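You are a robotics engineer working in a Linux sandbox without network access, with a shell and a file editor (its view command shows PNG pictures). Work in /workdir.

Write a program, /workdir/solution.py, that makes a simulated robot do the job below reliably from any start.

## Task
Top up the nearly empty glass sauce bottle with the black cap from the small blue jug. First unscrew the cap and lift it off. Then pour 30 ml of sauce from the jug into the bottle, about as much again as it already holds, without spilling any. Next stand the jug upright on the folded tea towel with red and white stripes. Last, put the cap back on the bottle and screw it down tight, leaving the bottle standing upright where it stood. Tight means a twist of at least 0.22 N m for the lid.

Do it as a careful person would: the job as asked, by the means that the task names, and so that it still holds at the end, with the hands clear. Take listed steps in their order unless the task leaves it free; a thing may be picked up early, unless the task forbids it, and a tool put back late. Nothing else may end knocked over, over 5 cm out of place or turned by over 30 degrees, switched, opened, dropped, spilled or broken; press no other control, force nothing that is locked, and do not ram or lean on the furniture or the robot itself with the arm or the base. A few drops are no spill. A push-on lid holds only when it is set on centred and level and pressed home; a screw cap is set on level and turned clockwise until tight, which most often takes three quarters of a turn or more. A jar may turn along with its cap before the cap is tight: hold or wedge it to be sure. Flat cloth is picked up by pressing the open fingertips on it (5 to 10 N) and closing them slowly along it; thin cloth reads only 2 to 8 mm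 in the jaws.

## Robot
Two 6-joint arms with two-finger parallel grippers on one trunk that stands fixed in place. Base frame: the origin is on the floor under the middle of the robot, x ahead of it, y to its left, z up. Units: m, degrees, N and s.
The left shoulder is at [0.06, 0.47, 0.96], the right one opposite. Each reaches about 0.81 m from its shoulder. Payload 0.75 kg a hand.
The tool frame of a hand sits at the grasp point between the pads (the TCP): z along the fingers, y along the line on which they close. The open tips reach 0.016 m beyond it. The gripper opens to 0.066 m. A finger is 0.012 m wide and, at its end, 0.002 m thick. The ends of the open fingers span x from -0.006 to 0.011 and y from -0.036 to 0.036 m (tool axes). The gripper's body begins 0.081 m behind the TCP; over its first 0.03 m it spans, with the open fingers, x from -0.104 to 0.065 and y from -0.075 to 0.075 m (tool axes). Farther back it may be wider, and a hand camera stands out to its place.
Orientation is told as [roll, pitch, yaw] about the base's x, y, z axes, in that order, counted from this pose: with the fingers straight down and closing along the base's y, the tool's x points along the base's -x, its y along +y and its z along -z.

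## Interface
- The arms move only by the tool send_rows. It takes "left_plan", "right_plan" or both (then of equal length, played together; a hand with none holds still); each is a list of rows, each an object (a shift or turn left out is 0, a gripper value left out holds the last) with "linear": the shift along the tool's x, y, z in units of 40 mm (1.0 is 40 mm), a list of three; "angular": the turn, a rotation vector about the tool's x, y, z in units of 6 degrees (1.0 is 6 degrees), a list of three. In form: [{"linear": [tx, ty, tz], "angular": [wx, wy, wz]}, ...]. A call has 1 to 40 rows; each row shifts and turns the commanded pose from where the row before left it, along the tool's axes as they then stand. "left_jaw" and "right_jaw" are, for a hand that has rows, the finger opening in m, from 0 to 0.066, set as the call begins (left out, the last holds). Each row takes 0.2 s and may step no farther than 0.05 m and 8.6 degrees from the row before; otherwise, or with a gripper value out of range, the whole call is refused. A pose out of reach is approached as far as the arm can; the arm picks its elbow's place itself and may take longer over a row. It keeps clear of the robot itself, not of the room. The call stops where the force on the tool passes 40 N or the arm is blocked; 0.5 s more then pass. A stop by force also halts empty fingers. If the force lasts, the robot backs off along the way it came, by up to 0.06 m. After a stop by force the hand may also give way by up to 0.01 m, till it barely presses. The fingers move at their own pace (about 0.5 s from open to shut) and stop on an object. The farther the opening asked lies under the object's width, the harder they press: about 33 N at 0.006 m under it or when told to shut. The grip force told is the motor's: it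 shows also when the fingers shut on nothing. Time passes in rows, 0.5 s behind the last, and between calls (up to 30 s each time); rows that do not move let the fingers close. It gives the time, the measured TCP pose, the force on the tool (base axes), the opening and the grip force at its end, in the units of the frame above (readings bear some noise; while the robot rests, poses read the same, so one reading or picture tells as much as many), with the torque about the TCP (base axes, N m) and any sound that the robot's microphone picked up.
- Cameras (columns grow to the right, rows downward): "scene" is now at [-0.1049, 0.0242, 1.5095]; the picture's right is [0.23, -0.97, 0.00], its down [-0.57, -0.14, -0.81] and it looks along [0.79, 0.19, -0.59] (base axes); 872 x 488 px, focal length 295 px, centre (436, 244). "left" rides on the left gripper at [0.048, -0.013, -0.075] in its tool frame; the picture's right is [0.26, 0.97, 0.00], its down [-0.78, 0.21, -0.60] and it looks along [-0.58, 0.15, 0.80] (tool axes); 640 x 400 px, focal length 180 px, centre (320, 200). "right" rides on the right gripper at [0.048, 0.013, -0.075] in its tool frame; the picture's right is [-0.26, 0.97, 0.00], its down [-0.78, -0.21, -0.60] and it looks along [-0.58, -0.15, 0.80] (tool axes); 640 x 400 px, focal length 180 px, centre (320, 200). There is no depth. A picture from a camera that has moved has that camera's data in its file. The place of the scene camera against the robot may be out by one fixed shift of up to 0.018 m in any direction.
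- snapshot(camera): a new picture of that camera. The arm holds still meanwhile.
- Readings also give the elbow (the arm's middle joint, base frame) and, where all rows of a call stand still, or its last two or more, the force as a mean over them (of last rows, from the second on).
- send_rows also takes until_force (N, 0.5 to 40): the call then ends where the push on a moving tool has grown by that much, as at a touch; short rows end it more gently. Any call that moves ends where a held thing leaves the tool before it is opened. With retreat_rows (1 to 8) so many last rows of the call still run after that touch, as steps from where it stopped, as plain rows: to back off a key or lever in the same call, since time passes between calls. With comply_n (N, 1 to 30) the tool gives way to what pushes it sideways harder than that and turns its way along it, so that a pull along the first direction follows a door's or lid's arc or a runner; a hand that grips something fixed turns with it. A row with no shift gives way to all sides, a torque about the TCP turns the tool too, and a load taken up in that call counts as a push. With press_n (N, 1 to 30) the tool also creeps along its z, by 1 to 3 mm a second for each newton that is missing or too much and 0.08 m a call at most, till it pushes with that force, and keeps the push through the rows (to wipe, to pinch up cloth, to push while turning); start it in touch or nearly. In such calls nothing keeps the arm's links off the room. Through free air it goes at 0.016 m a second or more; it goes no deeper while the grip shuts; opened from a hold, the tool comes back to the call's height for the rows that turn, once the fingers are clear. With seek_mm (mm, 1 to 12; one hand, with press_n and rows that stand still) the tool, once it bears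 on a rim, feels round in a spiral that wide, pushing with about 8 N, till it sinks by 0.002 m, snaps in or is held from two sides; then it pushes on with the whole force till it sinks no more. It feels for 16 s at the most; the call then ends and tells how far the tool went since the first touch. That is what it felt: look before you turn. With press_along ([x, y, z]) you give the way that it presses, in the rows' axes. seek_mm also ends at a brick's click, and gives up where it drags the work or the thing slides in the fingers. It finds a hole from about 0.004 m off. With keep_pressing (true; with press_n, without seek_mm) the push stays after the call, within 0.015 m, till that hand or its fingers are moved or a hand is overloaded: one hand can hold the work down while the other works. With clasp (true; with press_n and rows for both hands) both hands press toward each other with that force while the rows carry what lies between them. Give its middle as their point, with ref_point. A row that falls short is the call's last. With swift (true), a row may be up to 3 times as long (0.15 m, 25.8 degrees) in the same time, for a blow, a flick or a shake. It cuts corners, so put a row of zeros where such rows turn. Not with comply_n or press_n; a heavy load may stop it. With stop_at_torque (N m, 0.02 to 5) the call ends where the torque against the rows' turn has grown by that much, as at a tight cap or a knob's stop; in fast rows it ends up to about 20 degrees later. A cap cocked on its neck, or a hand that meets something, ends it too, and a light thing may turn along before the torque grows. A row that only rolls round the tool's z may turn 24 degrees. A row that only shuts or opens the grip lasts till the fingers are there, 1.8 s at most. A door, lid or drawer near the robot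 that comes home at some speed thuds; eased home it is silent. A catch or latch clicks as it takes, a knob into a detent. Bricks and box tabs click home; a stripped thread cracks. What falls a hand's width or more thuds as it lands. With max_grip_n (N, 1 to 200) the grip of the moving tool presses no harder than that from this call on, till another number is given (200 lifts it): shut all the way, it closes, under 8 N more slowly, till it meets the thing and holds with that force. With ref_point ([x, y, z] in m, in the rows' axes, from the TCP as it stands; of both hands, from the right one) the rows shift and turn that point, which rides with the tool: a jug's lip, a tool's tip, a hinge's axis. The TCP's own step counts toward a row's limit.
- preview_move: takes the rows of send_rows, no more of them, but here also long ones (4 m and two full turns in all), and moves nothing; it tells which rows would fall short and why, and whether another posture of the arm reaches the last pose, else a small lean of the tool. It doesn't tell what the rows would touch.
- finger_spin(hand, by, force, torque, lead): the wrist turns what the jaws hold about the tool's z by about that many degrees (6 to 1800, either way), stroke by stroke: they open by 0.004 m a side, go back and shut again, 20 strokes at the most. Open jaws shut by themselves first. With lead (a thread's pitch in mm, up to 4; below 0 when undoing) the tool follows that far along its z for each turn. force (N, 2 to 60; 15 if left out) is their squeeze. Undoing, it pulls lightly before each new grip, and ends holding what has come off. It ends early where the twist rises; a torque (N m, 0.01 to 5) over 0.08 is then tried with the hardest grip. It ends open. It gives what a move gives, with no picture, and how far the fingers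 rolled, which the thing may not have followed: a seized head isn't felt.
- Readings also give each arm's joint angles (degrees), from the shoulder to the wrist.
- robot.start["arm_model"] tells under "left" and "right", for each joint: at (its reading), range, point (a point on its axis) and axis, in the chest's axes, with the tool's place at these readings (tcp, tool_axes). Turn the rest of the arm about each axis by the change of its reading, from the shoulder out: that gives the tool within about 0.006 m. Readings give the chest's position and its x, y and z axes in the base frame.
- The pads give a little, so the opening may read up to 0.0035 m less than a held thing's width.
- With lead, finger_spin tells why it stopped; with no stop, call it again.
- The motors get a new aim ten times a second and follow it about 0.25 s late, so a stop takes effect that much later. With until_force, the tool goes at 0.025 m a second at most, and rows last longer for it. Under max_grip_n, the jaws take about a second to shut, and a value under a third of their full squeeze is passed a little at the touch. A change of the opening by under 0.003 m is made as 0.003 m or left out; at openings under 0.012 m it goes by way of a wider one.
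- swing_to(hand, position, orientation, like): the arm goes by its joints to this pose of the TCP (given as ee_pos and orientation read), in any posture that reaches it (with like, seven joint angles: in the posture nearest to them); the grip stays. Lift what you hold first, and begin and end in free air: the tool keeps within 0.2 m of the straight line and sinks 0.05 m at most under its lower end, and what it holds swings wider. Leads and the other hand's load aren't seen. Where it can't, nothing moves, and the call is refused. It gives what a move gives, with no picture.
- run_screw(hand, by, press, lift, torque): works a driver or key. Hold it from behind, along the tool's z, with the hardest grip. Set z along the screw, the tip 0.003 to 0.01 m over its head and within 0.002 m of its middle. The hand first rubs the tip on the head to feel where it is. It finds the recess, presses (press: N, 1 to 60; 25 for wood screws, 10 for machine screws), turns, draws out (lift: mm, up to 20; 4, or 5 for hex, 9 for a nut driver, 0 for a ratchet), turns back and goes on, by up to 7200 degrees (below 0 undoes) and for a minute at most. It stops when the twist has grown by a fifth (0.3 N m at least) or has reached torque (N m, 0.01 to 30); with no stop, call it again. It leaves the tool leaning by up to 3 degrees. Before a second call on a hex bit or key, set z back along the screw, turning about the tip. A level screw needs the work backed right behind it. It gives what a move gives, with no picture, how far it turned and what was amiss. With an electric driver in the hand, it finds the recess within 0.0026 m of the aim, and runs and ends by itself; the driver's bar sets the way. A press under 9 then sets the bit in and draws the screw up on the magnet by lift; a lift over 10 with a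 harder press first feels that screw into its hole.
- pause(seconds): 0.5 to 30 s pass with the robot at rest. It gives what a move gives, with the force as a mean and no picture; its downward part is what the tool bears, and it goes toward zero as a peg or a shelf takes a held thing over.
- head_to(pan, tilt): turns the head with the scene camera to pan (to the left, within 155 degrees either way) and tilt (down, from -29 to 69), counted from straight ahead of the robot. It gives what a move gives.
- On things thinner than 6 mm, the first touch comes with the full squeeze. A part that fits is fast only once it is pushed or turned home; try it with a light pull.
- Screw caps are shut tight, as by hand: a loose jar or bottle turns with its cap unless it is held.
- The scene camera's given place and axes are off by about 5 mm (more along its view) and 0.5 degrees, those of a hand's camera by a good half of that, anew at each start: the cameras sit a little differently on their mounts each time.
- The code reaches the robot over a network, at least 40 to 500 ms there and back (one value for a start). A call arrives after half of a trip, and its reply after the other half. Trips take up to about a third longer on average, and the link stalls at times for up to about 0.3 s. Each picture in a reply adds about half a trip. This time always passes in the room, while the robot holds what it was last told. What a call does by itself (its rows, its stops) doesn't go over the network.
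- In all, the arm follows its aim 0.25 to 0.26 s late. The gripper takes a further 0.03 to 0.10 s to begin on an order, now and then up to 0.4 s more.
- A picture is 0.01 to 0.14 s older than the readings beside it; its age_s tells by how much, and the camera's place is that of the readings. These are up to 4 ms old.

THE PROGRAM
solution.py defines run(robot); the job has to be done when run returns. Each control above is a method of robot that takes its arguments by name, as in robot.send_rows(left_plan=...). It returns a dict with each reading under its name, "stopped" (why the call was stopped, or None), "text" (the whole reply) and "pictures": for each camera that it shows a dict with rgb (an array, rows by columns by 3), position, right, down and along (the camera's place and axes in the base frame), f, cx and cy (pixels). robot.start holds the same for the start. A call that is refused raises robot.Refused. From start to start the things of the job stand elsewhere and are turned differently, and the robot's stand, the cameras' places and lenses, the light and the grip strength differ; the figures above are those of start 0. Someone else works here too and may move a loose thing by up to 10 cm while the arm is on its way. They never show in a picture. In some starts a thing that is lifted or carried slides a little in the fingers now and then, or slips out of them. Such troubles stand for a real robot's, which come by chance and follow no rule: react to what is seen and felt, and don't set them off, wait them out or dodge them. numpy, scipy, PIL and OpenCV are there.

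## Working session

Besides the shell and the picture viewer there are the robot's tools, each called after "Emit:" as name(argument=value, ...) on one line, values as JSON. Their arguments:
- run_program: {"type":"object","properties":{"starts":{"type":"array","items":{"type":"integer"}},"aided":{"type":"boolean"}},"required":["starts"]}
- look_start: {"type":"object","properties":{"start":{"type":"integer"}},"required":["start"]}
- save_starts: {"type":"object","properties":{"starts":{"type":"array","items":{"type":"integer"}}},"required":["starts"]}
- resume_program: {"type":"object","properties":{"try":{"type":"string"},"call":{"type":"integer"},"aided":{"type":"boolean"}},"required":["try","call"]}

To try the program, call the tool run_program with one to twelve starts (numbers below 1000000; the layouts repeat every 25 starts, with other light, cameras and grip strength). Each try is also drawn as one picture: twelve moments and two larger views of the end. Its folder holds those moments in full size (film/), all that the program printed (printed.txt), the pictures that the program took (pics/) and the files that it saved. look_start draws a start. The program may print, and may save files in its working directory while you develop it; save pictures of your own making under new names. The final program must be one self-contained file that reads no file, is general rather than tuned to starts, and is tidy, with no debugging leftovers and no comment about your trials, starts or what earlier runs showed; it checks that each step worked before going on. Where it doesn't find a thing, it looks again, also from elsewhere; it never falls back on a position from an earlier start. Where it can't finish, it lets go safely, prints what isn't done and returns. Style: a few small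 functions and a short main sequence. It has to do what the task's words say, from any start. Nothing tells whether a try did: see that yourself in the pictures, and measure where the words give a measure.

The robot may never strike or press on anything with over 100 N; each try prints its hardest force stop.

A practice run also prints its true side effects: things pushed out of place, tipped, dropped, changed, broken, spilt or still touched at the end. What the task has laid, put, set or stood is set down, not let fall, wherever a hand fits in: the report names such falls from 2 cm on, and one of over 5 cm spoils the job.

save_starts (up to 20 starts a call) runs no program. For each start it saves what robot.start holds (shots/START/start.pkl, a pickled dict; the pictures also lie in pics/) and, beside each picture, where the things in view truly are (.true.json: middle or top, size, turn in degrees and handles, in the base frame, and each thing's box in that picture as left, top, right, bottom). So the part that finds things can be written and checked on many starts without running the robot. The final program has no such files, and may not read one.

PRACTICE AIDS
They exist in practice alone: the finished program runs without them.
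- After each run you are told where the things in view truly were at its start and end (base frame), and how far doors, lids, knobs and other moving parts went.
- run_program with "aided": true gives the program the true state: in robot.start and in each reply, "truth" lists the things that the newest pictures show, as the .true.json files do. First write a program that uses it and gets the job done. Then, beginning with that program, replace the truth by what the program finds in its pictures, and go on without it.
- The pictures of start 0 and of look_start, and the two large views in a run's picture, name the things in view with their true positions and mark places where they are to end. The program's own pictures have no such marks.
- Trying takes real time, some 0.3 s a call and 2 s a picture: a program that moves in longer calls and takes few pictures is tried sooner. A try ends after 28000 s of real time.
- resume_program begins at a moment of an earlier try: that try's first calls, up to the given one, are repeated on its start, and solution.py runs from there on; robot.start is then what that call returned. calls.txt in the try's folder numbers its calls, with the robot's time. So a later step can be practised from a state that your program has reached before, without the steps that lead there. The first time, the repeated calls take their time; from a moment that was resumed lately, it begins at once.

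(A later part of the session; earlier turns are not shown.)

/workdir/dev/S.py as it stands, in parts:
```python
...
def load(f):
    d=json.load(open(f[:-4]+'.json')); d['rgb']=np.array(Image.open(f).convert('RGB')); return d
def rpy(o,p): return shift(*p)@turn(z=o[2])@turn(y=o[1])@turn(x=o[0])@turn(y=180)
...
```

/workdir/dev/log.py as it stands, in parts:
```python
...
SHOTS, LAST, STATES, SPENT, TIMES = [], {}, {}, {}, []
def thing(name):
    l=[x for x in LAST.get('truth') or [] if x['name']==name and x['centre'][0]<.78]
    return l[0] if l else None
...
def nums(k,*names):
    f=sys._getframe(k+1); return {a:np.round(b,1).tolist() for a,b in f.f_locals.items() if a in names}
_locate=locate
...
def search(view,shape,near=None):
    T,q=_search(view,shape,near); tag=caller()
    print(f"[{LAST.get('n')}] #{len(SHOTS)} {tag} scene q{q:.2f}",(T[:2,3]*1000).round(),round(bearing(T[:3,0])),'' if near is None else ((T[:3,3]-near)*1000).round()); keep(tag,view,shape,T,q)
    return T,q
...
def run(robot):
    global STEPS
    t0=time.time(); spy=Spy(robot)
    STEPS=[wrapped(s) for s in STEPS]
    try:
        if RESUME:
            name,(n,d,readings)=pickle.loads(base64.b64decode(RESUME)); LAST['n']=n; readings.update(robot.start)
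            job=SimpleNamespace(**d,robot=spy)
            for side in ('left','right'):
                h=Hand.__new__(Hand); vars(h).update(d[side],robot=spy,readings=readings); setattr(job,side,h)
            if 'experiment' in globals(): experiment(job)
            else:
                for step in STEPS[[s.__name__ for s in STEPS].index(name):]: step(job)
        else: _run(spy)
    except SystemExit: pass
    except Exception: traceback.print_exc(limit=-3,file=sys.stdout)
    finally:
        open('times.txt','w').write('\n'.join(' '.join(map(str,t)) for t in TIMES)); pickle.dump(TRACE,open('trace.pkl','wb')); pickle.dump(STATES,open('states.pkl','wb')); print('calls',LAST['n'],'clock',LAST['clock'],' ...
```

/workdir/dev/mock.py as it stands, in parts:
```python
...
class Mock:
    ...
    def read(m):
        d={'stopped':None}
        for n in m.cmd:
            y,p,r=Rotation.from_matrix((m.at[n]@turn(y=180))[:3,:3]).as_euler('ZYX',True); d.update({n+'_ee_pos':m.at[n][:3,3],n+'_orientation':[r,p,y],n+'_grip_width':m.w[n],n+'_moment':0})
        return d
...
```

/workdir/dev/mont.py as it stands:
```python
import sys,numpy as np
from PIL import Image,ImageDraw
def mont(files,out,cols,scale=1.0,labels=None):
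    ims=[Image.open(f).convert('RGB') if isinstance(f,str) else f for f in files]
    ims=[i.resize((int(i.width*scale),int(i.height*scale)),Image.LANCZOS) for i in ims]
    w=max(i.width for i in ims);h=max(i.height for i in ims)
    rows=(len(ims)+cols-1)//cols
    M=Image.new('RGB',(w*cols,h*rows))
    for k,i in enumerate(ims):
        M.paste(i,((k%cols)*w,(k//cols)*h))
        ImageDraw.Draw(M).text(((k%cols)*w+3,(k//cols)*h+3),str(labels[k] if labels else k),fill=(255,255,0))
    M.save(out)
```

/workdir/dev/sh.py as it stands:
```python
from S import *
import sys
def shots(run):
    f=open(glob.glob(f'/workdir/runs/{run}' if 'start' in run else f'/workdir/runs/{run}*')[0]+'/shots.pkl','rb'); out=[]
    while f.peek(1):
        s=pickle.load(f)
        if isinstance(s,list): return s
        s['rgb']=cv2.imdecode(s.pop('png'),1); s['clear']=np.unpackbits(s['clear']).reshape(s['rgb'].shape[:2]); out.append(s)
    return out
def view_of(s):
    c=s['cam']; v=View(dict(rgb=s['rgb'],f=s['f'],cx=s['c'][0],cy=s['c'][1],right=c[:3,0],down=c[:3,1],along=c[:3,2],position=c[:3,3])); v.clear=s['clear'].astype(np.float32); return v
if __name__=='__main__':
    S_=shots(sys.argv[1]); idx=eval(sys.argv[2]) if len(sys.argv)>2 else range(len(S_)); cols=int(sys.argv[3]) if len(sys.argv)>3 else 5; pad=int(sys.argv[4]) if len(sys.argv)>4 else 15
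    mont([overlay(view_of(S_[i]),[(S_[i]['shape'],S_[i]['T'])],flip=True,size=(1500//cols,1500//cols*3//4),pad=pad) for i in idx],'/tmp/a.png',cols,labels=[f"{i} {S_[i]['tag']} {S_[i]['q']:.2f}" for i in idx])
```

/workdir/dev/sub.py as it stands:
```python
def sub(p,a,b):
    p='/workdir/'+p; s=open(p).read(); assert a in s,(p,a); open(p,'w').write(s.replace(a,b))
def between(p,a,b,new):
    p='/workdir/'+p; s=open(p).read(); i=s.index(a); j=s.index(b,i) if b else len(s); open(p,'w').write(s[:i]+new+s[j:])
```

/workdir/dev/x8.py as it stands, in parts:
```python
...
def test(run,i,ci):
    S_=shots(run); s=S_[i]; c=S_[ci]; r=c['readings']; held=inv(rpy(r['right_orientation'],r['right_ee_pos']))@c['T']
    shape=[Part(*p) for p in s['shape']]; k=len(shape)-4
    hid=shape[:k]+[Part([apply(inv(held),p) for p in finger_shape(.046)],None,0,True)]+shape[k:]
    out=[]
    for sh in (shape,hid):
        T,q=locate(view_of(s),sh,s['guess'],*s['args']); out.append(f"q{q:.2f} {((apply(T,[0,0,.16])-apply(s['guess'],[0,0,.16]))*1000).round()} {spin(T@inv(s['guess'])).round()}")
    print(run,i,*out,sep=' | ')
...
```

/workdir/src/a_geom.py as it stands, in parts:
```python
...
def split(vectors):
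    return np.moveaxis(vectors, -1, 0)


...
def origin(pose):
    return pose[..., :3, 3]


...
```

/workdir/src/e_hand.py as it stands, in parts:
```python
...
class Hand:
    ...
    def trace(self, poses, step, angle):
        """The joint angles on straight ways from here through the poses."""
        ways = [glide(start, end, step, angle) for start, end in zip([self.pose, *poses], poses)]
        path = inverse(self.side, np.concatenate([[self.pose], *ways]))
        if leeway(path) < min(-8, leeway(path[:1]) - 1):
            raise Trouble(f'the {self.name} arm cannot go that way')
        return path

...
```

```bash
cd /workdir; tail -2 /tmp/mem.log; sort -k4 -n /tmp/mem.log | tail -1; python3 - <<'E'
import sys; sys.path.insert(0,'dev')
from sub import *
sub('dev/log.py',"np.round(b,1).tolist()","round(float(b),1)")
sub('dev/log.py',"def thing(name):","""import builtins; LOGF=open('log.txt','w')
def print(*a,**k):
    builtins.print(*a,file=LOGF,flush=True)
    if str(a[0])[:4] in('Tryi','Not ','Done','call','RESU'): builtins.print(*a)
def thing(name):""")
sub('dev/log.py',"traceback.print_exc(limit=-3,file=sys.stdout)","traceback.print_exc(file=LOGF); builtins.print(traceback.format_exc()[-300:])")
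E
cat runs/031_start14/printed.txt | head -48 | cut -c1-170; for r in runs/031*; do echo $r $(grep -A3 '^stand' $r/printed.txt | cut -c1-130 | grep -v let_go| sed 's/stand_simple.set_down.lower//') $(grep -A4 '^stand' $r/printed.txt | grep '^hot' | cut -c1-30); done; grep -h Trying runs/031*/printed.txt | sort | uniq -c
```

```text
03:24:17 Mem: 3984 357 3494 13 360 3627 14020 process_api 13964 python3.13 5032 bash
03:24:37 Mem: 3984 348 3527 13 336 3636 14024 process_api 13964 python3.13 5032 bash
03:01:35 Mem: 3984 1952 1843 13 413 2031 183744 python3.13 183656 python3.13 183628 python3.13
==  lift_bottle at call 0
[1] #0 lift_bottle/fetch_by_neck/seek scene q0.34 [407.  59.] -111 
plan take the bottle [10, 30] 0.82
[4] #1 lift_bottle/fetch_by_neck/grasp/approach q0.43 [14 14 -7] [1 1 0] 
[6] #2 lift_bottle/fetch_by_neck/grasp q0.36 [ 4 -1  1] [-1  0 -2] 
[11] lift_bottle/fetch_by_neck/grasp left grip 0.0235 hot s[421  63 999]y-27.0t1 cream[572 136 965]y-166.0t0 lid[ 421   64 1079]y-27.0t1
[13] #3 lift_bottle/fetch_by_neck/lift_off/check q0.22 [4 2 3] [ 5 -5  3] 
[17] #4 lift_bottle/approach q0.41 [ -5  -6 -17] [-3 -3 -9] 
[19] #5 lift_bottle q0.39 [-4  4  4] [-1 -2 -3] 
[24] lift_bottle right grip 0.0463 hot s[ 296   56 1140]y-52.0t2 cream[572 136 965]y-166.0t0 lid[ 294   58 1220]y-52.0t2
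[25] lift_bottle/let_go left grip 0.0655 hot s[ 296   56 1140]y-52.0t2 cream[572 136 965]y-166.0t0 lid[ 294   58 1220]y-52.0t2
[28] #6 lift_bottle/check q0.33 [0 2 6] [-1  0  3] 
==  unscrew at call 29
[36] #7 unscrew/grip_cap/offer/check q0.31 [0 0 0] [-1  2  2] 
[37] #8 unscrew/grip_cap/approach q0.28 [ 2 -5  5] [ 3  3 -6] 
[40] #9 unscrew/grip_cap q0.30 [ 1 -1  1] [-1  0 -1] 
[44] #10 unscrew/grip_cap q0.31 [ 1 -1  1] [0 0 1] 
[47] unscrew/grip_cap left grip 0.0286 hot s[ 288   65 1131]y-46.0t27 cream[572 136 965]y-166.0t0 lid[ 273   98 1202]y-46.0t27
[48] #11 unscrew/grip_cap/check q0.34 [ 1 -1  0] [ 0 -1  0] 
[51] withdraw {} capped False turned 0 hot s[ 288   64 1130]y-46.0t27 cream[572 136 965]y-166.0t0 lid[ 265  122 1259]y-90.0t27
==  stand_simple at call 56
[57] #12 stand_simple/check q0.27 [-1 -2 -6] [ 2 -2 -3] 
[58] #13 stand_simple/seek scene q0.57 [575. 139.] 14 
stand [ 0.34  -0.1    0.915] 90 0.5231477202501563
[68] stand_simple/set_down/lower {} [-2 -5 -6 -5 -5 -6 -1  4] [-11.2, -6.3, 9.3]
[70] stand_simple/set_down/lower/let_go right grip 0.066 hot s[371 -79 999]y-48.0t1 cream[572 136 965]y-166.0t0 lid[ 300  469 1152]y173.0t3
hot s[373 -79 999]y-48.0t0 cream[572 136 965]y-166.0t0 lid[ 300  469 1152]y173.0t3
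==  screw_on at call 73
[74] #14 screw_on/fetch_by_body/seek scene q0.27 [364. -80.] -133 
plan take the open bottle [0] 0.82
[77] #15 screw_on/fetch_by_body/grasp/approach q0.30 [-16  15  23] [0 0 2] 
[79] #16 screw_on/fetch_by_body/grasp q0.28 [ -9   5 -14] [0 0 5] 
[81] #17 screw_on/fetch_by_body/grasp q0.29 [ 0 -2 -2] [ 0 -1  1] 
[85] screw_on/fetch_by_body/grasp right grip 0.0461 hot s[ 373  -74 1000]y-46.0t2 cream[572 136 965]y-166.0t0 lid[ 300  469 1152]y173.0t3
[87] #18 screw_on/fetch_by_body/lift_off/check q0.13 [ 2  5 -5] [5 5 3] 
[93] #19 screw_on/seat_cap/offer/check q0.14 [-7  6  9] [ 4 -3 -2] 
[96] #20 screw_on/seat_cap q0.31 [  7 -18 -29] [ 2  3 -3] 
[98] #21 screw_on/seat_cap q0.36 [ 2 -4 -2] [0 0 0] 
[100] #22 screw_on/seat_cap q0.37 [2 0 0] [0 0 0] 
[106] screw_on/seat_cap {'touch': -5.1, 'rim': -5.2, 'sunk': 9.3} [] [6.5, -14.3, 11.8]
[108] screw_on/seat_cap/let_go left grip 0.0485 hot s[ 295   47 1087]y56.0t27 cream[572 136 965]y-166.0t0 lid[ 277   80 1160]y83.0t27
[112] #23 screw_on/grip_cap/offer/check q0.17 [-1  6 -8] [-1 -2 -4] 
[113] #24 screw_on/grip_cap/approach q0.25 [  6 -20 -22] [ 4  3 -1] 
[116] #25 screw_on/grip_cap q0.30 [ 5 -5 -7] [ 0  0 -2] 
[118] #26 screw_on/grip_cap q0.27 [ 1  0 -1] [0 0 0] 
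[123] screw_on/grip_cap left grip 0.0286 hot s[ 296   47 1087]y57.0t27 cream[572 136 965]y-166.0t0 lid[ 277   79 1161]y83.0t27
[124] #27 screw_on/grip_cap/check q0.25 [ 0 -1 -1] [ 0 -1  0] 
[125] screw_on/tighten/twist/twist/roll/send ['stopped in row 14 (left hand): the torque grew by the amount asked; the commanded pose is now the measured one']
runs/031_start0 stand [0.32 0.08 0.915] 30 0.30275651428381495 [65] {} [-1 -3 -4 -3 -3 -1 4 9] [-5.7, -15.4, 6.7] hot s[332 77 999]y-2.0t0 cream[482 187 965]y180.0t0 lid[ 300 469 1151]y-86.0t1 hot s[332 77 999]y-2.0t0 crea
runs/031_start1 stand [0.32 0.06 0.915] 20 0.307055466394932 [59] {} [ 3 3 2 3 4 4 7 11] [-3.5, -6.2, 6.1] hot s[340 65 999]y66.0t0 cream[482 248 965]y180.0t0 lid[ 296 473 1152]y-1.0t3 hot s[340 65 999]y66.0t0 crea
runs/031_start10 stand [ 0.34 -0.1 0.915] 70 0.5095998450267222 [58] {} [ 3 3 3 4 3 3 6 12] [-9.6, -8.4, 8.7] hot s[ 363 -106 999]y-39.0t0 cream[618 70 965]y106.0t0 lid[ 300 472 1149]y-149.0t2 hot s[ 363 -106 999]y-39.0t0
runs/031_start12 stand [ 0.3 -0.12 0.932] 40 0.26791983374657397 [62] {} [-2 -3 -3 -4 -3 -2 1 5] [-2.9, -7.6, 10.2] hot s[ 301 -108 1016]y-60.0t0 cream[482 174 965]y180.0t0 lid[ 299 467 1150]y-152.0t2 hot s[ 301 -108 1016]y-60.0t0
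runs/031_start14 stand [ 0.34 -0.1 0.915] 90 0.5231477202501563 [68] {} [-2 -5 -6 -5 -5 -6 -1 4] [-11.2, -6.3, 9.3] hot s[373 -79 999]y-48.0t0 cream[572 136 965]y-166.0t0 lid[ 300 469 1152]y173.0t3 hot s[373 -79 999]y-48.0t0 cre
runs/031_start16 stand [0.32 0.06 0.915] 20 0.3817793630041521 [62] {} [-5 -5 -5 -5 0 5] [-4.1, -15.4, 5.8] hot s[342 47 999]y38.0t0 cream[480 193 965]y105.0t0 lid[ 295 470 1152]y-30.0t1 hot s[342 47 999]y38.0t0 crea
runs/031_start17 stand [ 0.36 -0.04 0.915] 40 0.5215336349023505 [63] {} [-2 -1 0 -2 -1 -1 -2 -3 -2 3 8] [-5.2, -10.4, 8.9] hot s[373 -61 999]y-48.0t0 cream[482 88 965]y180.0t0 lid[ 300 466 1148]y-136.0t4 hot s[373 -61 999]y-48.0t0 cre
runs/031_start18 stand [ 0.36 -0.06 0.915] 70 0.5474704846865481 [68] {} [ 0 -2 -1 -1 0 -1 -1 -1 -1 0 5 9] [-9.3, -11.7, 9.3] hot s[379 -64 999]y-36.0t0 cream[571 88 965]y173.0t0 lid[ 300 466 1148]y-154.0t2 hot s[379 -64 999]y-36.0t0 cre
runs/031_start21 stand [ 0.4 -0.14 0.915] 100 0.4221993498584206 [63] {} [ 3 1 0 5 10] [-12.1, -5.4, 6.2] hot s[ 419 -118 999]y7.0t0 cream[533 287 965]y148.0t0 lid[ 296 475 1153]y-144.0t6 hot s[ 419 -118 999]y7.0t0 cr
runs/031_start24 stand [0.34 0. 0.915] 50 0.300631053181261 [60] {} [-5 -6 -6 -3 2] [-4.2, -8.9, 7.5] hot s[344 -3 999]y95.0t0 cream[482 135 965]y-180.0t0 lid[ 299 471 1149]y-4.0t2 hot s[344 -3 999]y95.0t0 crea
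runs/031_start3 stand [ 0.34 -0.02 0.932] 110 0.24222890362901456 [78] {} [1 0 1 1 5 9] [-11.4, -9.1, 4.3] hot s[ 332 -26 1016]y-124.0t0 cream[340 187 965]y-86.0t0 lid[ 300 470 1148]y75.0t1 hot s[ 332 -26 1016]y-124.0t0
runs/031_start5 stand [0.32 0.06 0.915] 20 0.34896892361372917 [64] {} [-2 -2 0 0 0 5 10] [-2.6, -16.1, 5.4] hot s[333 47 999]y-37.0t0 cream[534 272 965]y164.0t0 lid[ 295 474 1156]y-107.0t4 hot s[333 47 999]y-37.0t0 cre
      5 Trying to put the cap back on and screw it tight: the cap did not go onto the neck.
      1 Trying to unscrew the cap and lift it off: the left arm cannot go that way.
      1 Trying to unscrew the cap and lift it off: the left hand did not get a proper hold.
```

```bash
cd /workdir/dev; cat > y4.py <<'E'
from sh import *
import re
rows=[]
for r in sorted(glob.glob('../runs/031*')):
    S_=shots(r.split('/')[-1]); txt=open(r+'/printed.txt').read()
    pl=np.array([float(x) for x in re.search(r'stand \[([^\]]*)\]',txt).group(1).split()])
    tr=lambda s:np.array([x for x in s['truth'] if x['name']=='hot sauce bottle'][0]['centre'])-[0,0,.084]
    a=[s for s in S_ if s['tag']=='lift_bottle']; seen,stood=a[0]['T'],a[2]['T']; drift=origin(stood-seen)
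    b=[s for s in S_ if s['tag']=='screw_on']; sc=[s for s in b if s['guess'] is None][0]; h=[s for s in b if s['guess'] is not None][2]
    f=lambda v:str((v*1000).round().astype(int))
    print(r[-7:],'sceneErr0',f(origin(seen)-tr(a[0])),'Lerr',f(origin(stood)-tr(a[0])),'drift',f(drift),'| true-aim',f(tr(sc)-pl-drift),'Rerr',f(origin(h['T'])-tr(sc)),'sceneErr1',f(origin(sc['T'])-tr(sc)),'scene-plan',f(origin(sc['T'])-pl),'nodrift',f(origin(sc['T'])-pl-drift))
E
python3 y4.py; python3 sh.py 031_start14 "[12,14,15,16,17,18,19,20,23,27]" 5 60
```

```text
_start0 sceneErr0 [-25  -4   0] Lerr [-1 -7  7] drift [24 -3  7] | true-aim [-12   0  -7] Rerr [ 7 -5  7] sceneErr1 [-19  -5   0] scene-plan [-7 -8  0] nodrift [-31  -5  -7]
_start1 sceneErr0 [-19   4   0] Lerr [ -2   5 -10] drift [ 17   1 -10] | true-aim [ 3  4 10] Rerr [  4 -10  -6] sceneErr1 [-14   5   0] scene-plan [ 6 10  0] nodrift [-11   9  10]
start10 sceneErr0 [-12  -4   0] Lerr [-8 -4 13] drift [ 4  0 13] | true-aim [ 19  -6 -13] Rerr [18 -6 10] sceneErr1 [-9 -2  0] scene-plan [14 -8  0] nodrift [ 10  -8 -13]
start12 sceneErr0 [-15 -14   0] Lerr [  2 -12   6] drift [17  3  6] | true-aim [-16   9  -6] Rerr [ 7 -3  9] sceneErr1 [ -1 -15 -17] scene-plan [  0  -3 -17] nodrift [-17  -6 -23]
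start14 sceneErr0 [-14  -2   0] Lerr [ 1 10 -5] drift [16 12 -5] | true-aim [17  9  5] Rerr [-16  30   1] sceneErr1 [-9 -1  0] scene-plan [24 20  0] nodrift [9 8 5]
start16 sceneErr0 [-25   7   0] Lerr [-1 -7  6] drift [ 23 -14   6] | true-aim [-1  1 -6] Rerr [ 5 -1 14] sceneErr1 [-18   5   0] scene-plan [ 4 -8  0] nodrift [-19   6  -6]
start17 sceneErr0 [ 0 -2  0] Lerr [ -6 -20   9] drift [ -7 -18   9] | true-aim [20 -3 -9] Rerr [-16  14  -2] sceneErr1 [ 2 -3  0] scene-plan [ 15 -24   0] nodrift [22 -6 -9]
start18 sceneErr0 [-4 -5  0] Lerr [ -4 -13   3] drift [ 0 -8  3] | true-aim [19  4 -3] Rerr [-13  20   1] sceneErr1 [-6 -5  0] scene-plan [13 -9  0] nodrift [13 -1 -3]
start21 sceneErr0 [-20 -13   0] Lerr [ -9  13 -14] drift [ 11  25 -14] | true-aim [ 8 -3 14] Rerr [ 6 -3 10] sceneErr1 [-15  -7   0] scene-plan [ 4 15  0] nodrift [ -7 -10  14]
start24 sceneErr0 [-14  -4   0] Lerr [1 1 0] drift [15  4  0] | true-aim [-11  -7   0] Rerr [-8  3 -3] sceneErr1 [-11  -2   0] scene-plan [-7 -5  0] nodrift [-22  -9   0]
_start3 sceneErr0 [ 0 13  0] Lerr [-2  7 -2] drift [-3 -6 -2] | true-aim [-5  0  2] Rerr [21 -8 12] sceneErr1 [ 13  10 -17] scene-plan [  5   4 -17] nodrift [  7  10 -15]
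_start5 sceneErr0 [-26  -2   0] Lerr [-12  -9  -6] drift [14 -7 -6] | true-aim [-1 -6  6] Rerr [0 3 4] sceneErr1 [-17   0   0] scene-plan [ -4 -13   0] nodrift [-18  -6   6]
```

View /tmp/a.png

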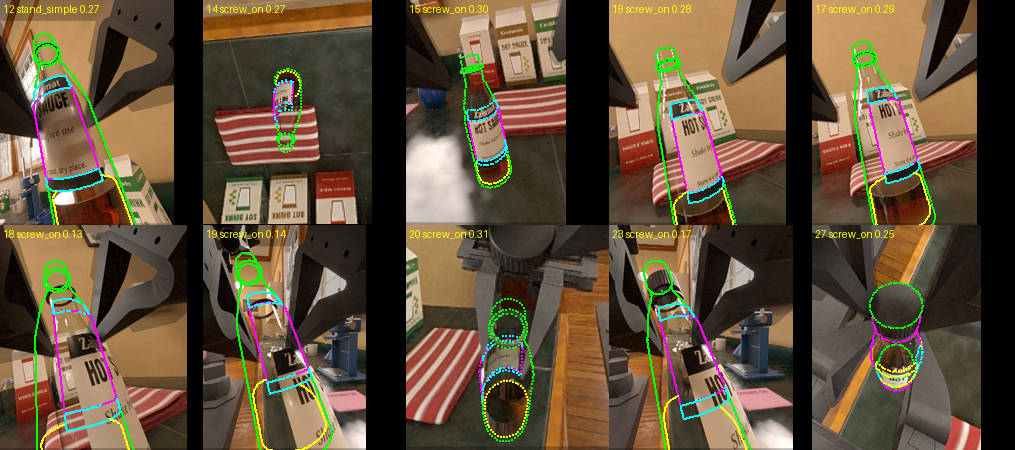

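```bash
cd /workdir/dev; cat > tr.py <<'E'
from S import *
import sys
T=pickle.load(open(glob.glob(f'/workdir/runs/{sys.argv[1]}')[0]+'/trace.pkl','rb')); a,b=int(sys.argv[2]),int(sys.argv[3]); h=sys.argv[4]
for t in T:
    if a<=t['n']<=b and h+'_ee_pos' in t:
        tr=' '.join(f"{x['name'][:3]}{np.round(np.array(x['centre'])*1000).astype(int)}t{x.get('tilt')}" for x in t.get('truth') or [] if x['name'] in sys.argv[5:] and x['centre'][0]<.78)
        print(t['n'],t['who'][-32:],f"{t['clock']:.0f}",(np.array(t[h+'_ee_pos'])*1000).round().astype(int),t[h+'_grip_width'],t[h+'_grasp_force'],np.round(t[h+'_ft_force']).astype(int),np.round(t[h+'_joint angles']).astype(int)[[0,1,3,4,5,6]],tr)
E
python3 tr.py 031_start14 81 94 right 'hot sauce bottle' | cut -c1-200; python3 tr.py 031_start14 124 127 left lid 'hot sauce bottle'| cut -c1-200; grep -B8 -A3 "Trying to unscrew" ../runs/031_start3/printed.txt | cut -c1-150
```

```text
82 h_by_body/grasp/move/follow/send 261 [356 -48 996] 0.066 0.1 [-3 -4  0] [ 77  26  98 -87  72 122] hot[373 -79 999]t0
83 h_by_body/grasp/move/follow/send 263 [356 -50 992] 0.066 0.0 [-2 -8 -2] [ 76  26  98 -86  72 122] hot[373 -79 999]t0
84 h_by_body/grasp/move/follow/send 265 [356 -48 995] 0.066 0.0 [ 1  3 -2] [ 76  26  98 -86  72 122] hot[373 -79 999]t0
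85 tch_by_body/grasp/grip/grip/send 266 [356 -49 995] 0.0461 32.7 [ 0 -4  0] [ 76  26  98 -86  72 122] hot[ 373  -74 1000]t2
86 _body/lift_off/climb/follow/send 270 [ 355  -55 1028] 0.0348 32.1 [-3 -5 -1] [ 76  21  98 -85  72 117] hot[372 -80 999]t1
88 ody/park/hoist/climb/follow/send 278 [ 353  -51 1211] 0.0348 32.0 [ 0 -5 -8] [ 77  14  72 -75  77  83] hot[ 369  -73 1174]t3
89 _body/park/haul/move/follow/send 283 [ 356 -359 1218] 0.0343 30.4 [ 0  4 -8] [-12 -35 120  72  64 -78] hot[ 361 -357 1200]t4
90 ew_on/seat_cap/swing/follow/send 289 [ 356 -359 1220] 0.0343 30.8 [ 1  3 -5] [-12 -35 120  72  64 -77] hot[ 361 -357 1201]t4
91 /seat_cap/offer/move/follow/send 295 [ 299   61 1124] 0.03 32.7 [ 1  2 -2] [ 55  12  91  82  34 -91] hot[ 308   54 1104]t4
92 /seat_cap/offer/move/follow/send 298 [ 282   74 1116] 0.03 31.8 [3 3 0] [ 63  16  72  19  44 -44] hot[ 296   48 1088]t28
94 rew_on/seat_cap/move/follow/send 303 [ 282   74 1116] 0.03 32.3 [3 2 0] [ 64  16  72  19  44 -44] hot[ 296   48 1088]t28
125 on/tighten/twist/twist/roll/send 387 [ 276   89 1171] 0.0286 33.0 [-1  2  0] [60  1 70  2 83 93] hot[ 296   47 1089]t28 lid[ 278   80 1162]t28
126 on/tighten/twist/twist/roll/send 388 [ 277   89 1171] 0.0286 32.6 [0 0 1] [60  1 70  2 83 91] hot[ 297   47 1090]t28 lid[ 279   81 1162]t28
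127 screw_on/twist/twist/roll/send 390 [ 276   88 1171] 0.0286 32.5 [0 0 0] [ 60   1  71   2  82 160] hot[ 297   46 1089]t28 lid[ 278   79 1162]t28
==  unscrew at call 27
[33] #7 unscrew/grip_cap/offer/check q0.29 [ 0 -1  2] [-3  0  0] 
[34] #8 unscrew/grip_cap/approach q0.22 [ 21 -10   2] [-2 -2  3] 
[34] #9 unscrew/grip_cap/approach q0.23 [20 -9  5] [-3 -3  7] 
[37] #10 unscrew/grip_cap q0.22 [ 4 -4  1] [0 0 1] 
[39] #11 unscrew/grip_cap q0.18 [ 2 -3  1] [ 0  0 -1] 
[39] #12 unscrew/grip_cap q0.21 [-1  8 -7] [6 5 5] 
[44] unscrew/grip_cap left grip 0.0 hot s[ 275   84 1114]y-146.0t32 cream[340 187 965]y-86.0t0 lid[ 254  121 1182]y-146.0t32
Trying to unscrew the cap and lift it off: the left hand did not get a proper hold.
[45] recover/let_go left grip 0.0451 hot s[ 278   81 1122]y-146.0t32 cream[340 187 965]y-86.0t0 lid[ 256  116 1189]y-146.0t32
==  unscrew at call 49
[52] #13 unscrew/grip_cap/offer/check q0.31 [0 0 0] [ 1 -1 -2] 
```

```bash
cd /workdir/dev; cat > y5.py <<'E'
from S import *
import re,sys
for r in sorted(glob.glob(f'../runs/{sys.argv[1]}*')):
    T={t['n']:t for t in pickle.load(open(r+'/trace.pkl','rb'))}; txt=open(r+('/log.txt' if os.path.exists(r+'/log.txt') else '/printed.txt')).read()
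    feels=[n for n in T if '/feel/' in T[n]['who']]; got=re.findall(r"'touch': ([-\d.]+), 'rim': ([-\d.]+), 'sunk': ([-\d.]+)",txt)
    groups=np.split(feels,np.where(np.diff(feels)>1)[0]+1)
    def rel(n):
        t=T[n]; g=lambda k:[x for x in t['truth'] if x['name']==k][0]; b,l=g('hot sauce bottle'),g('lid')
        L,R=rpy(t['left_orientation'],t['left_ee_pos']),rpy(t['right_orientation'],t['right_ee_pos'])
        return f"d{1000*norm(np.subtract(b['centre'],l['centre'])):.1f} t{b['tilt']}/{l['tilt']} F{np.round(t['left_ft_force']).astype(int)}"
    for g,v in zip(groups,got): print(r[-7:],v,*[rel(n) for n in g],sep=' | ')
E
python3 y5.py 031; python3 sh.py 031_start3 "range(7,19)" 6 40
```

```text
_start0 | ('-3.9', '-3.0', '7.0') | d89.8 t28/49 F[ 1  1 10] | d82.2 t28/27 F[  6 -13  15]
_start1 | ('-4.3', '-4.2', '11.3') | d92.0 t29/47 F[0 1 7] | d82.4 t29/29 F[  6 -15  14]
start10 | ('-2.9', '-2.3', '9.1') | d88.1 t28/45 F[-2 -2  8] | d82.7 t27/27 F[  3 -15  16]
start12 | ('-4.0', '-3.4', '6.3') | d89.7 t28/48 F[ 0 -2 10] | d82.7 t28/28 F[  3 -13  16]
start14 | ('-5.1', '-5.2', '9.3') | d90.5 t27/49 F[ 2 -1  9] | d82.3 t27/27 F[  6 -14  12]
start16 | ('-7.0', '-6.9', '10.4') | d90.7 t26/46 F[-1  1  7] | d82.7 t27/27 F[  6 -18  16]
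start17 | ('-4.3', '-2.3', '3.2') | d88.5 t32/52 F[-4  2  2] | d82.8 t30/30 F[  5 -13  16]
start17 | ('-3.9', '-1.1', '4.2') | d89.0 t31/48 F[ 2  2 12] | d81.9 t29/29 F[  5 -13  18]
start17 | ('-2.4', '-0.2', '5.9') | d90.8 t29/47 F[ 2  3 10] | d83.3 t27/27 F[  4 -14  17]
start18 | ('-3.2', '-2.2', '3.2') | d88.4 t30/51 F[ 2 -1 12] | d83.2 t29/29 F[  5 -12  16]
start18 | ('-3.2', '-2.5', '4.3') | d90.1 t28/46 F[ 2 -1 11] | d82.3 t27/27 F[  8 -15  19]
start18 | ('-4.2', '-3.1', '5.1') | d90.9 t27/45 F[ 0  0 10] | d81.7 t26/26 F[  6 -17  19]
start21 | ('-1.7', '-0.7', '10.1') | d88.8 t32/53 F[ 2 -1 10] | d83.6 t29/34 F[  5 -14  14]
start24 | ('-7.6', '-5.3', '-1.3') | d88.6 t27/54 F[ 5  1 12] | d90.7 t24/35 F[ 3 -8 17]
start24 | ('-2.4', '-2.6', '5.4') | d89.4 t23/47 F[ 5 -7  8] | d84.2 t23/28 F[  4 -13  16]
_start3 | ('-3.6', '-1.6', '6.8') | d87.8 t31/52 F[ 1  1 10] | d82.2 t29/29 F[  3 -12  16]
_start5 | ('-2.4', '-1.8', '10.4') | d85.6 t30/50 F[ 2  0 12] | d82.9 t27/27 F[  4 -11  14]
```

View /tmp/a.png

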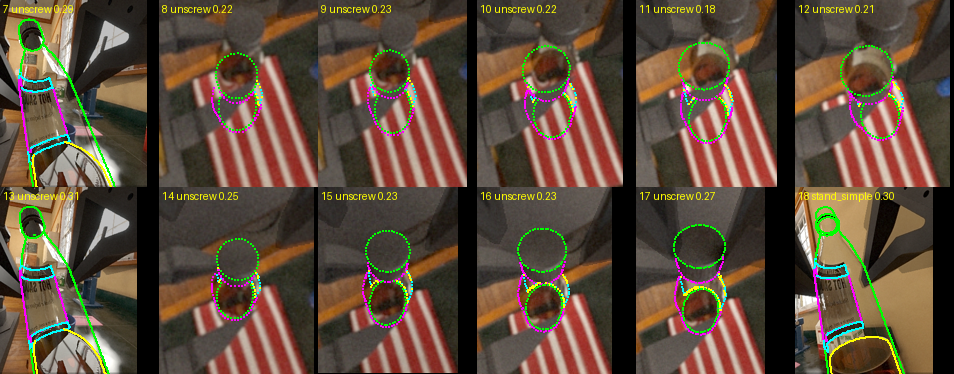

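```bash
cd /workdir/dev; python3 tr.py 031_start1 84 119 left lid 'hot sauce bottle'| cut -c1-160; python3 tr.py 031_start1 40 47 left lid 'hot sauce bottle'| cut -c1-160; python3 sh.py 031_start1 "[19,20,21,22,23,24,25,26,27]" 5 60
```

```text
85 rew_on/seat_cap/move/follow/send 300 [ 240  148 1248] 0.0281 32.7 [ 4 -1  4] [ 52 -21  88  17  66 -41] hot[ 274   81 1117]t29 lid[ 245  141 1237]t47
86 rew_on/seat_cap/move/follow/send 301 [ 243  148 1243] 0.0281 32.5 [-1 -1 -2] [ 51 -20  88  19  67 -42] hot[ 274   81 1117]t29 lid[ 248  141 1232]t47
87 rew_on/seat_cap/move/follow/send 303 [ 242  149 1248] 0.0281 32.7 [-1 -1 -3] [ 52 -21  88  18  66 -42] hot[ 274   81 1117]t29 lid[ 247  142 1238]t48
88 rew_on/seat_cap/move/follow/send 305 [ 243  147 1243] 0.0281 32.1 [ 1 -1 -1] [ 52 -20  88  18  67 -41] hot[ 274   81 1117]t29 lid[ 248  140 1232]t46
90 rew_on/seat_cap/move/follow/send 312 [ 236  143 1224] 0.0281 32.3 [-2 -4 -1] [ 54 -22  94  16  63 -40] hot[ 275   81 1117]t29 lid[ 241  136 1214]t47
92 rew_on/seat_cap/move/follow/send 316 [ 241  140 1215] 0.0281 32.7 [ 4 -3  4] [ 54 -22  95  16  61 -41] hot[ 275   81 1117]t29 lid[ 245  132 1205]t47
94 rew_on/seat_cap/move/follow/send 320 [ 242  139 1214] 0.0281 33.0 [ 5 -7 10] [ 54 -22  95  17  60 -41] hot[ 275   81 1117]t29 lid[ 246  132 1204]t47
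95 rew_on/seat_cap/move/follow/send 322 [ 239  141 1214] 0.0281 33.1 [-3  1 -6] [ 54 -22  96  17  61 -42] hot[ 275   81 1117]t29 lid[ 244  134 1204]t47
96 rew_on/seat_cap/move/follow/send 323 [ 243  139 1213] 0.0281 32.6 [ 3 -6  6] [ 53 -22  95  18  60 -42] hot[ 275   81 1117]t29 lid[ 247  132 1203]t47
97 rew_on/seat_cap/move/follow/send 325 [ 240  141 1216] 0.0281 32.7 [-2  0 -6] [ 54 -22  95  17  61 -42] hot[ 275   81 1117]t29 lid[ 244  134 1205]t47
98 rew_on/seat_cap/feel/follow/send 329 [ 244  134 1202] 0.0281 32.5 [0 1 7] [ 54 -21  97  17  58 -42] hot[ 275   81 1117]t29 lid[ 248  127 1192]t47
99 rew_on/seat_cap/feel/follow/send 336 [ 245  117 1200] 0.0281 32.9 [  6 -15  14] [ 64  -7  76  -2  82 -27] hot[ 275   81 1118]t29 lid[ 251  113 1190]t29
100 seat_cap/relax/relax/follow/send 338 [ 244  117 1199] 0.0281 32.9 [-1  0 -6] [ 64  -7  76  -2  82 -27] hot[ 275   81 1118]t29 lid[ 251  113 1190]t29
101 n/seat_cap/let_go/grip/grip/send 340 [ 244  118 1199] 0.0481 0.1 [ 0  1 -4] [ 64  -7  76  -2  82 -27] hot[ 274   82 1118]t29 lid[ 250  114 1190]t29
102 seat_cap/let_go/move/follow/send 343 [ 224  148 1260] 0.0481 0.1 [ -5   5 -12] [ 64  -8  63  -3  96 -27] hot[ 274   82 1118]t29 lid[ 250  114 1190]t29
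103 ew_on/grip_cap/swing/follow/send 352 [ 231  156 1280] 0.0481 0.0 [ -4   6 -11] [ 62  -7  58  -2  98 146] hot[ 274   82 1118]t29 lid[ 250  114 1190]t29
104 ew_on/grip_cap/swing/follow/send 355 [ 232  157 1282] 0.0481 0.0 [ 1  0 -4] [ 62  -7  58  -2  99 161] hot[ 274   82 1117]t29 lid[ 250  114 1190]t29
107 rew_on/grip_cap/move/follow/send 365 [ 228  138 1244] 0.0481 0.0 [-1  0 -2] [ 65  -8  67  -3  92 164] hot[ 274   82 1117]t29 lid[ 250  114 1189]t29
108 rew_on/grip_cap/move/follow/send 367 [ 230  137 1237] 0.0481 0.1 [-1  1 -3] [ 64  -7  68  -3  92 164] hot[ 274   82 1117]t29 lid[ 250  114 1189]t29
110 rew_on/grip_cap/move/follow/send 372 [ 237  130 1219] 0.0481 0.0 [ 1 -2  0] [ 64  -8  73  -2  87 164] hot[ 274   82 1117]t29 lid[ 250  114 1189]t29
112 rew_on/grip_cap/move/follow/send 376 [ 245  118 1198] 0.0481 0.0 [ 6 -7  7] [ 64  -7  76  -2  82 164] hot[ 274   82 1117]t29 lid[ 250  114 1189]t29
113 rew_on/grip_cap/move/follow/send 378 [ 241  121 1203] 0.0481 0.1 [ 1 -6  5] [ 64  -8  76  -2  82 163] hot[ 274   82 1117]t29 lid[ 250  114 1189]t29
114 rew_on/grip_cap/move/follow/send 380 [ 243  121 1201] 0.0481 0.1 [-1  2 -5] [ 64  -8  76  -2  82 163] hot[ 274   82 1117]t29 lid[ 250  114 1189]t29
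115 screw_on/grip_cap/grip/grip/send 381 [ 243  121 1201] 0.0286 32.9 [-2  2  1] [ 64  -8  76  -2  83 163] hot[ 274   82 1117]t29 lid[ 250  114 1189]t29
117 on/tighten/twist/twist/roll/send 393 [ 243  121 1200] 0.0286 32.7 [ 1  3 -1] [ 64  -8  76  -2  83 -76] hot[ 273   83 1119]t30 lid[ 251  115 1188]t29
118 on/tighten/twist/twist/roll/send 395 [ 243  121 1200] 0.0286 32.9 [ 0 -3  2] [  63   -8   76   -2   83 -110] hot[ 273   83 1119]t29 lid[ 251  115 1189]t29
119 on/tighten/twist/twist/roll/send 397 [ 244  121 1200] 0.0283 32.6 [1 0 0] [  63   -8   76   -2   83 -113] hot[ 273   83 1119]t29 lid[ 252  115 1188]t29
40 unscrew/roll/send 151 [ 246  124 1193] 0.0281 32.4 [ 3 -1  6] [ 62 -11  82   0  77 160] hot[ 275   81 1117]t32 lid[ 251  117 1188]t33
41 ew/withdraw/withdraw/follow/send 154 [ 242  131 1205] 0.0281 33.1 [ 1  2 -3] [ 62 -11  80   0  79 160] hot[ 275   81 1117]t32 lid[ 248  124 1197]t34
42 thdraw/withdraw/move/follow/send 157 [ 229  155 1249] 0.0281 32.2 [ 4 -5  9] [ 62 -13  72   0  88 160] hot[ 276   81 1117]t32 lid[ 235  147 1241]t34
43 unscrew/swing/follow/send 166 [ 299  468 1164] 0.0281 32.5 [12 -1  9] [  0 -20  90   0 108   1] hot[ 276   81 1118]t32 lid[ 297  472 1153]t3
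44 unscrew/swing/follow/send 168 [ 297  470 1163] 0.0281 32.8 [-3 -1 -4] [  0 -20  91   0 109   0] hot[ 276   81 1118]t32 lid[ 296  473 1152]t3
45 unscrew/move/follow/send 171 [ 297  470 1163] 0.0281 32.8 [-3 -1 -5] [  0 -20  91   0 109   0] hot[ 294   68 1120]t3 lid[ 296  473 1152]t3
46 unscrew/move/follow/send 173 [ 297  470 1163] 0.0281 32.6 [-3  0 -4] [  0 -20  91   0 109   0] hot[ 293   66 1130]t2 lid[ 296  473 1152]t3
47 unscrew/haul/move/follow/send 179 [ 297  470 1163] 0.0281 32.4 [-2  0 -2] [  0 -20  91   0 109   0] hot[ 351 -357 1222]t3 lid[ 296  473 1153]t3
```

View /tmp/a.png

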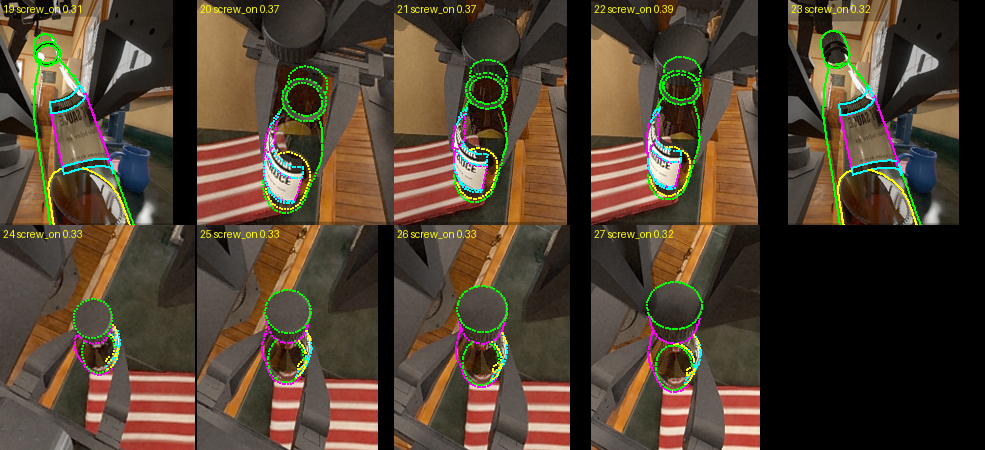

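```bash
cd /workdir; ls; ls src dev; wc -l src/*; cat mk.sh; free -m
```

```text
__pycache__
dev
mk.sh
mock.sh
pics
runs
shots
solution.py
src
src_old1
src_old2
start0
dev:
S.py
arm0.py
bund.py
cache.py
cfg.py
cons.py
crop.py
dbg.py
e1.py
e2.py
e3.py
e4.py
e5.py
e6.py
e7.py
e8.py
f1.py
f2.py
f3.py
f4.py
f5.py
f6.py
f7.py
feas.py
fing.py
fing2.py
fitfr.py
fitjug.py
g1.py
g2.py
g3.py
g4.py
gmap.py
layouts.py
lib0.py
log.py
loop.py
many.py
many2.py
mix.py
mock.py
mont.py
obs.py
old.py
plot.py
pmap.py
pz.py
q1.py
rect.py
refit.py
res.py
sh.py
sub.py
t1.py
t2.py
t3.py
t4.py
t5.py
tmap.py
tplan.py
tplan2.py
tplan3.py
tr.py
tscene.py
var.py
vis0.py
vr.py
vz.py
w1.py
w2.py
x1.py
x2.py
x3.py
x4.py
x5.py
x6.py
x7.py
x8.py
x9.py
y1.py
y2.py
y3.py
y4.py
y5.py
z1.py
zoom.py

src:
a_geom.py
b_vis.py
c_fit.py
d_scene.py
e_hand.py
f_plan.py
g_job.py
  183 src/a_geom.py
  123 src/b_vis.py
  185 src/c_fit.py
   92 src/d_scene.py
  168 src/e_hand.py
  309 src/f_plan.py
  491 src/g_job.py
 1551 total
#!/bin/bash
cd /workdir; cat src/a_geom.py > solution.py; for f in b_vis c_fit d_scene e_hand f_plan g_job; do printf '\n\n' >> solution.py; python3 -c "print(open('src/$f.py').read().strip())" >> solution.py; done
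for f in "$@"; do cat dev/$f.py >> solution.py; done; python3 -m py_compile solution.py
               total        used        free      shared  buff/cache   available
Mem:            3984         349        3401          13         462        3635
Swap:              0           0           0
```

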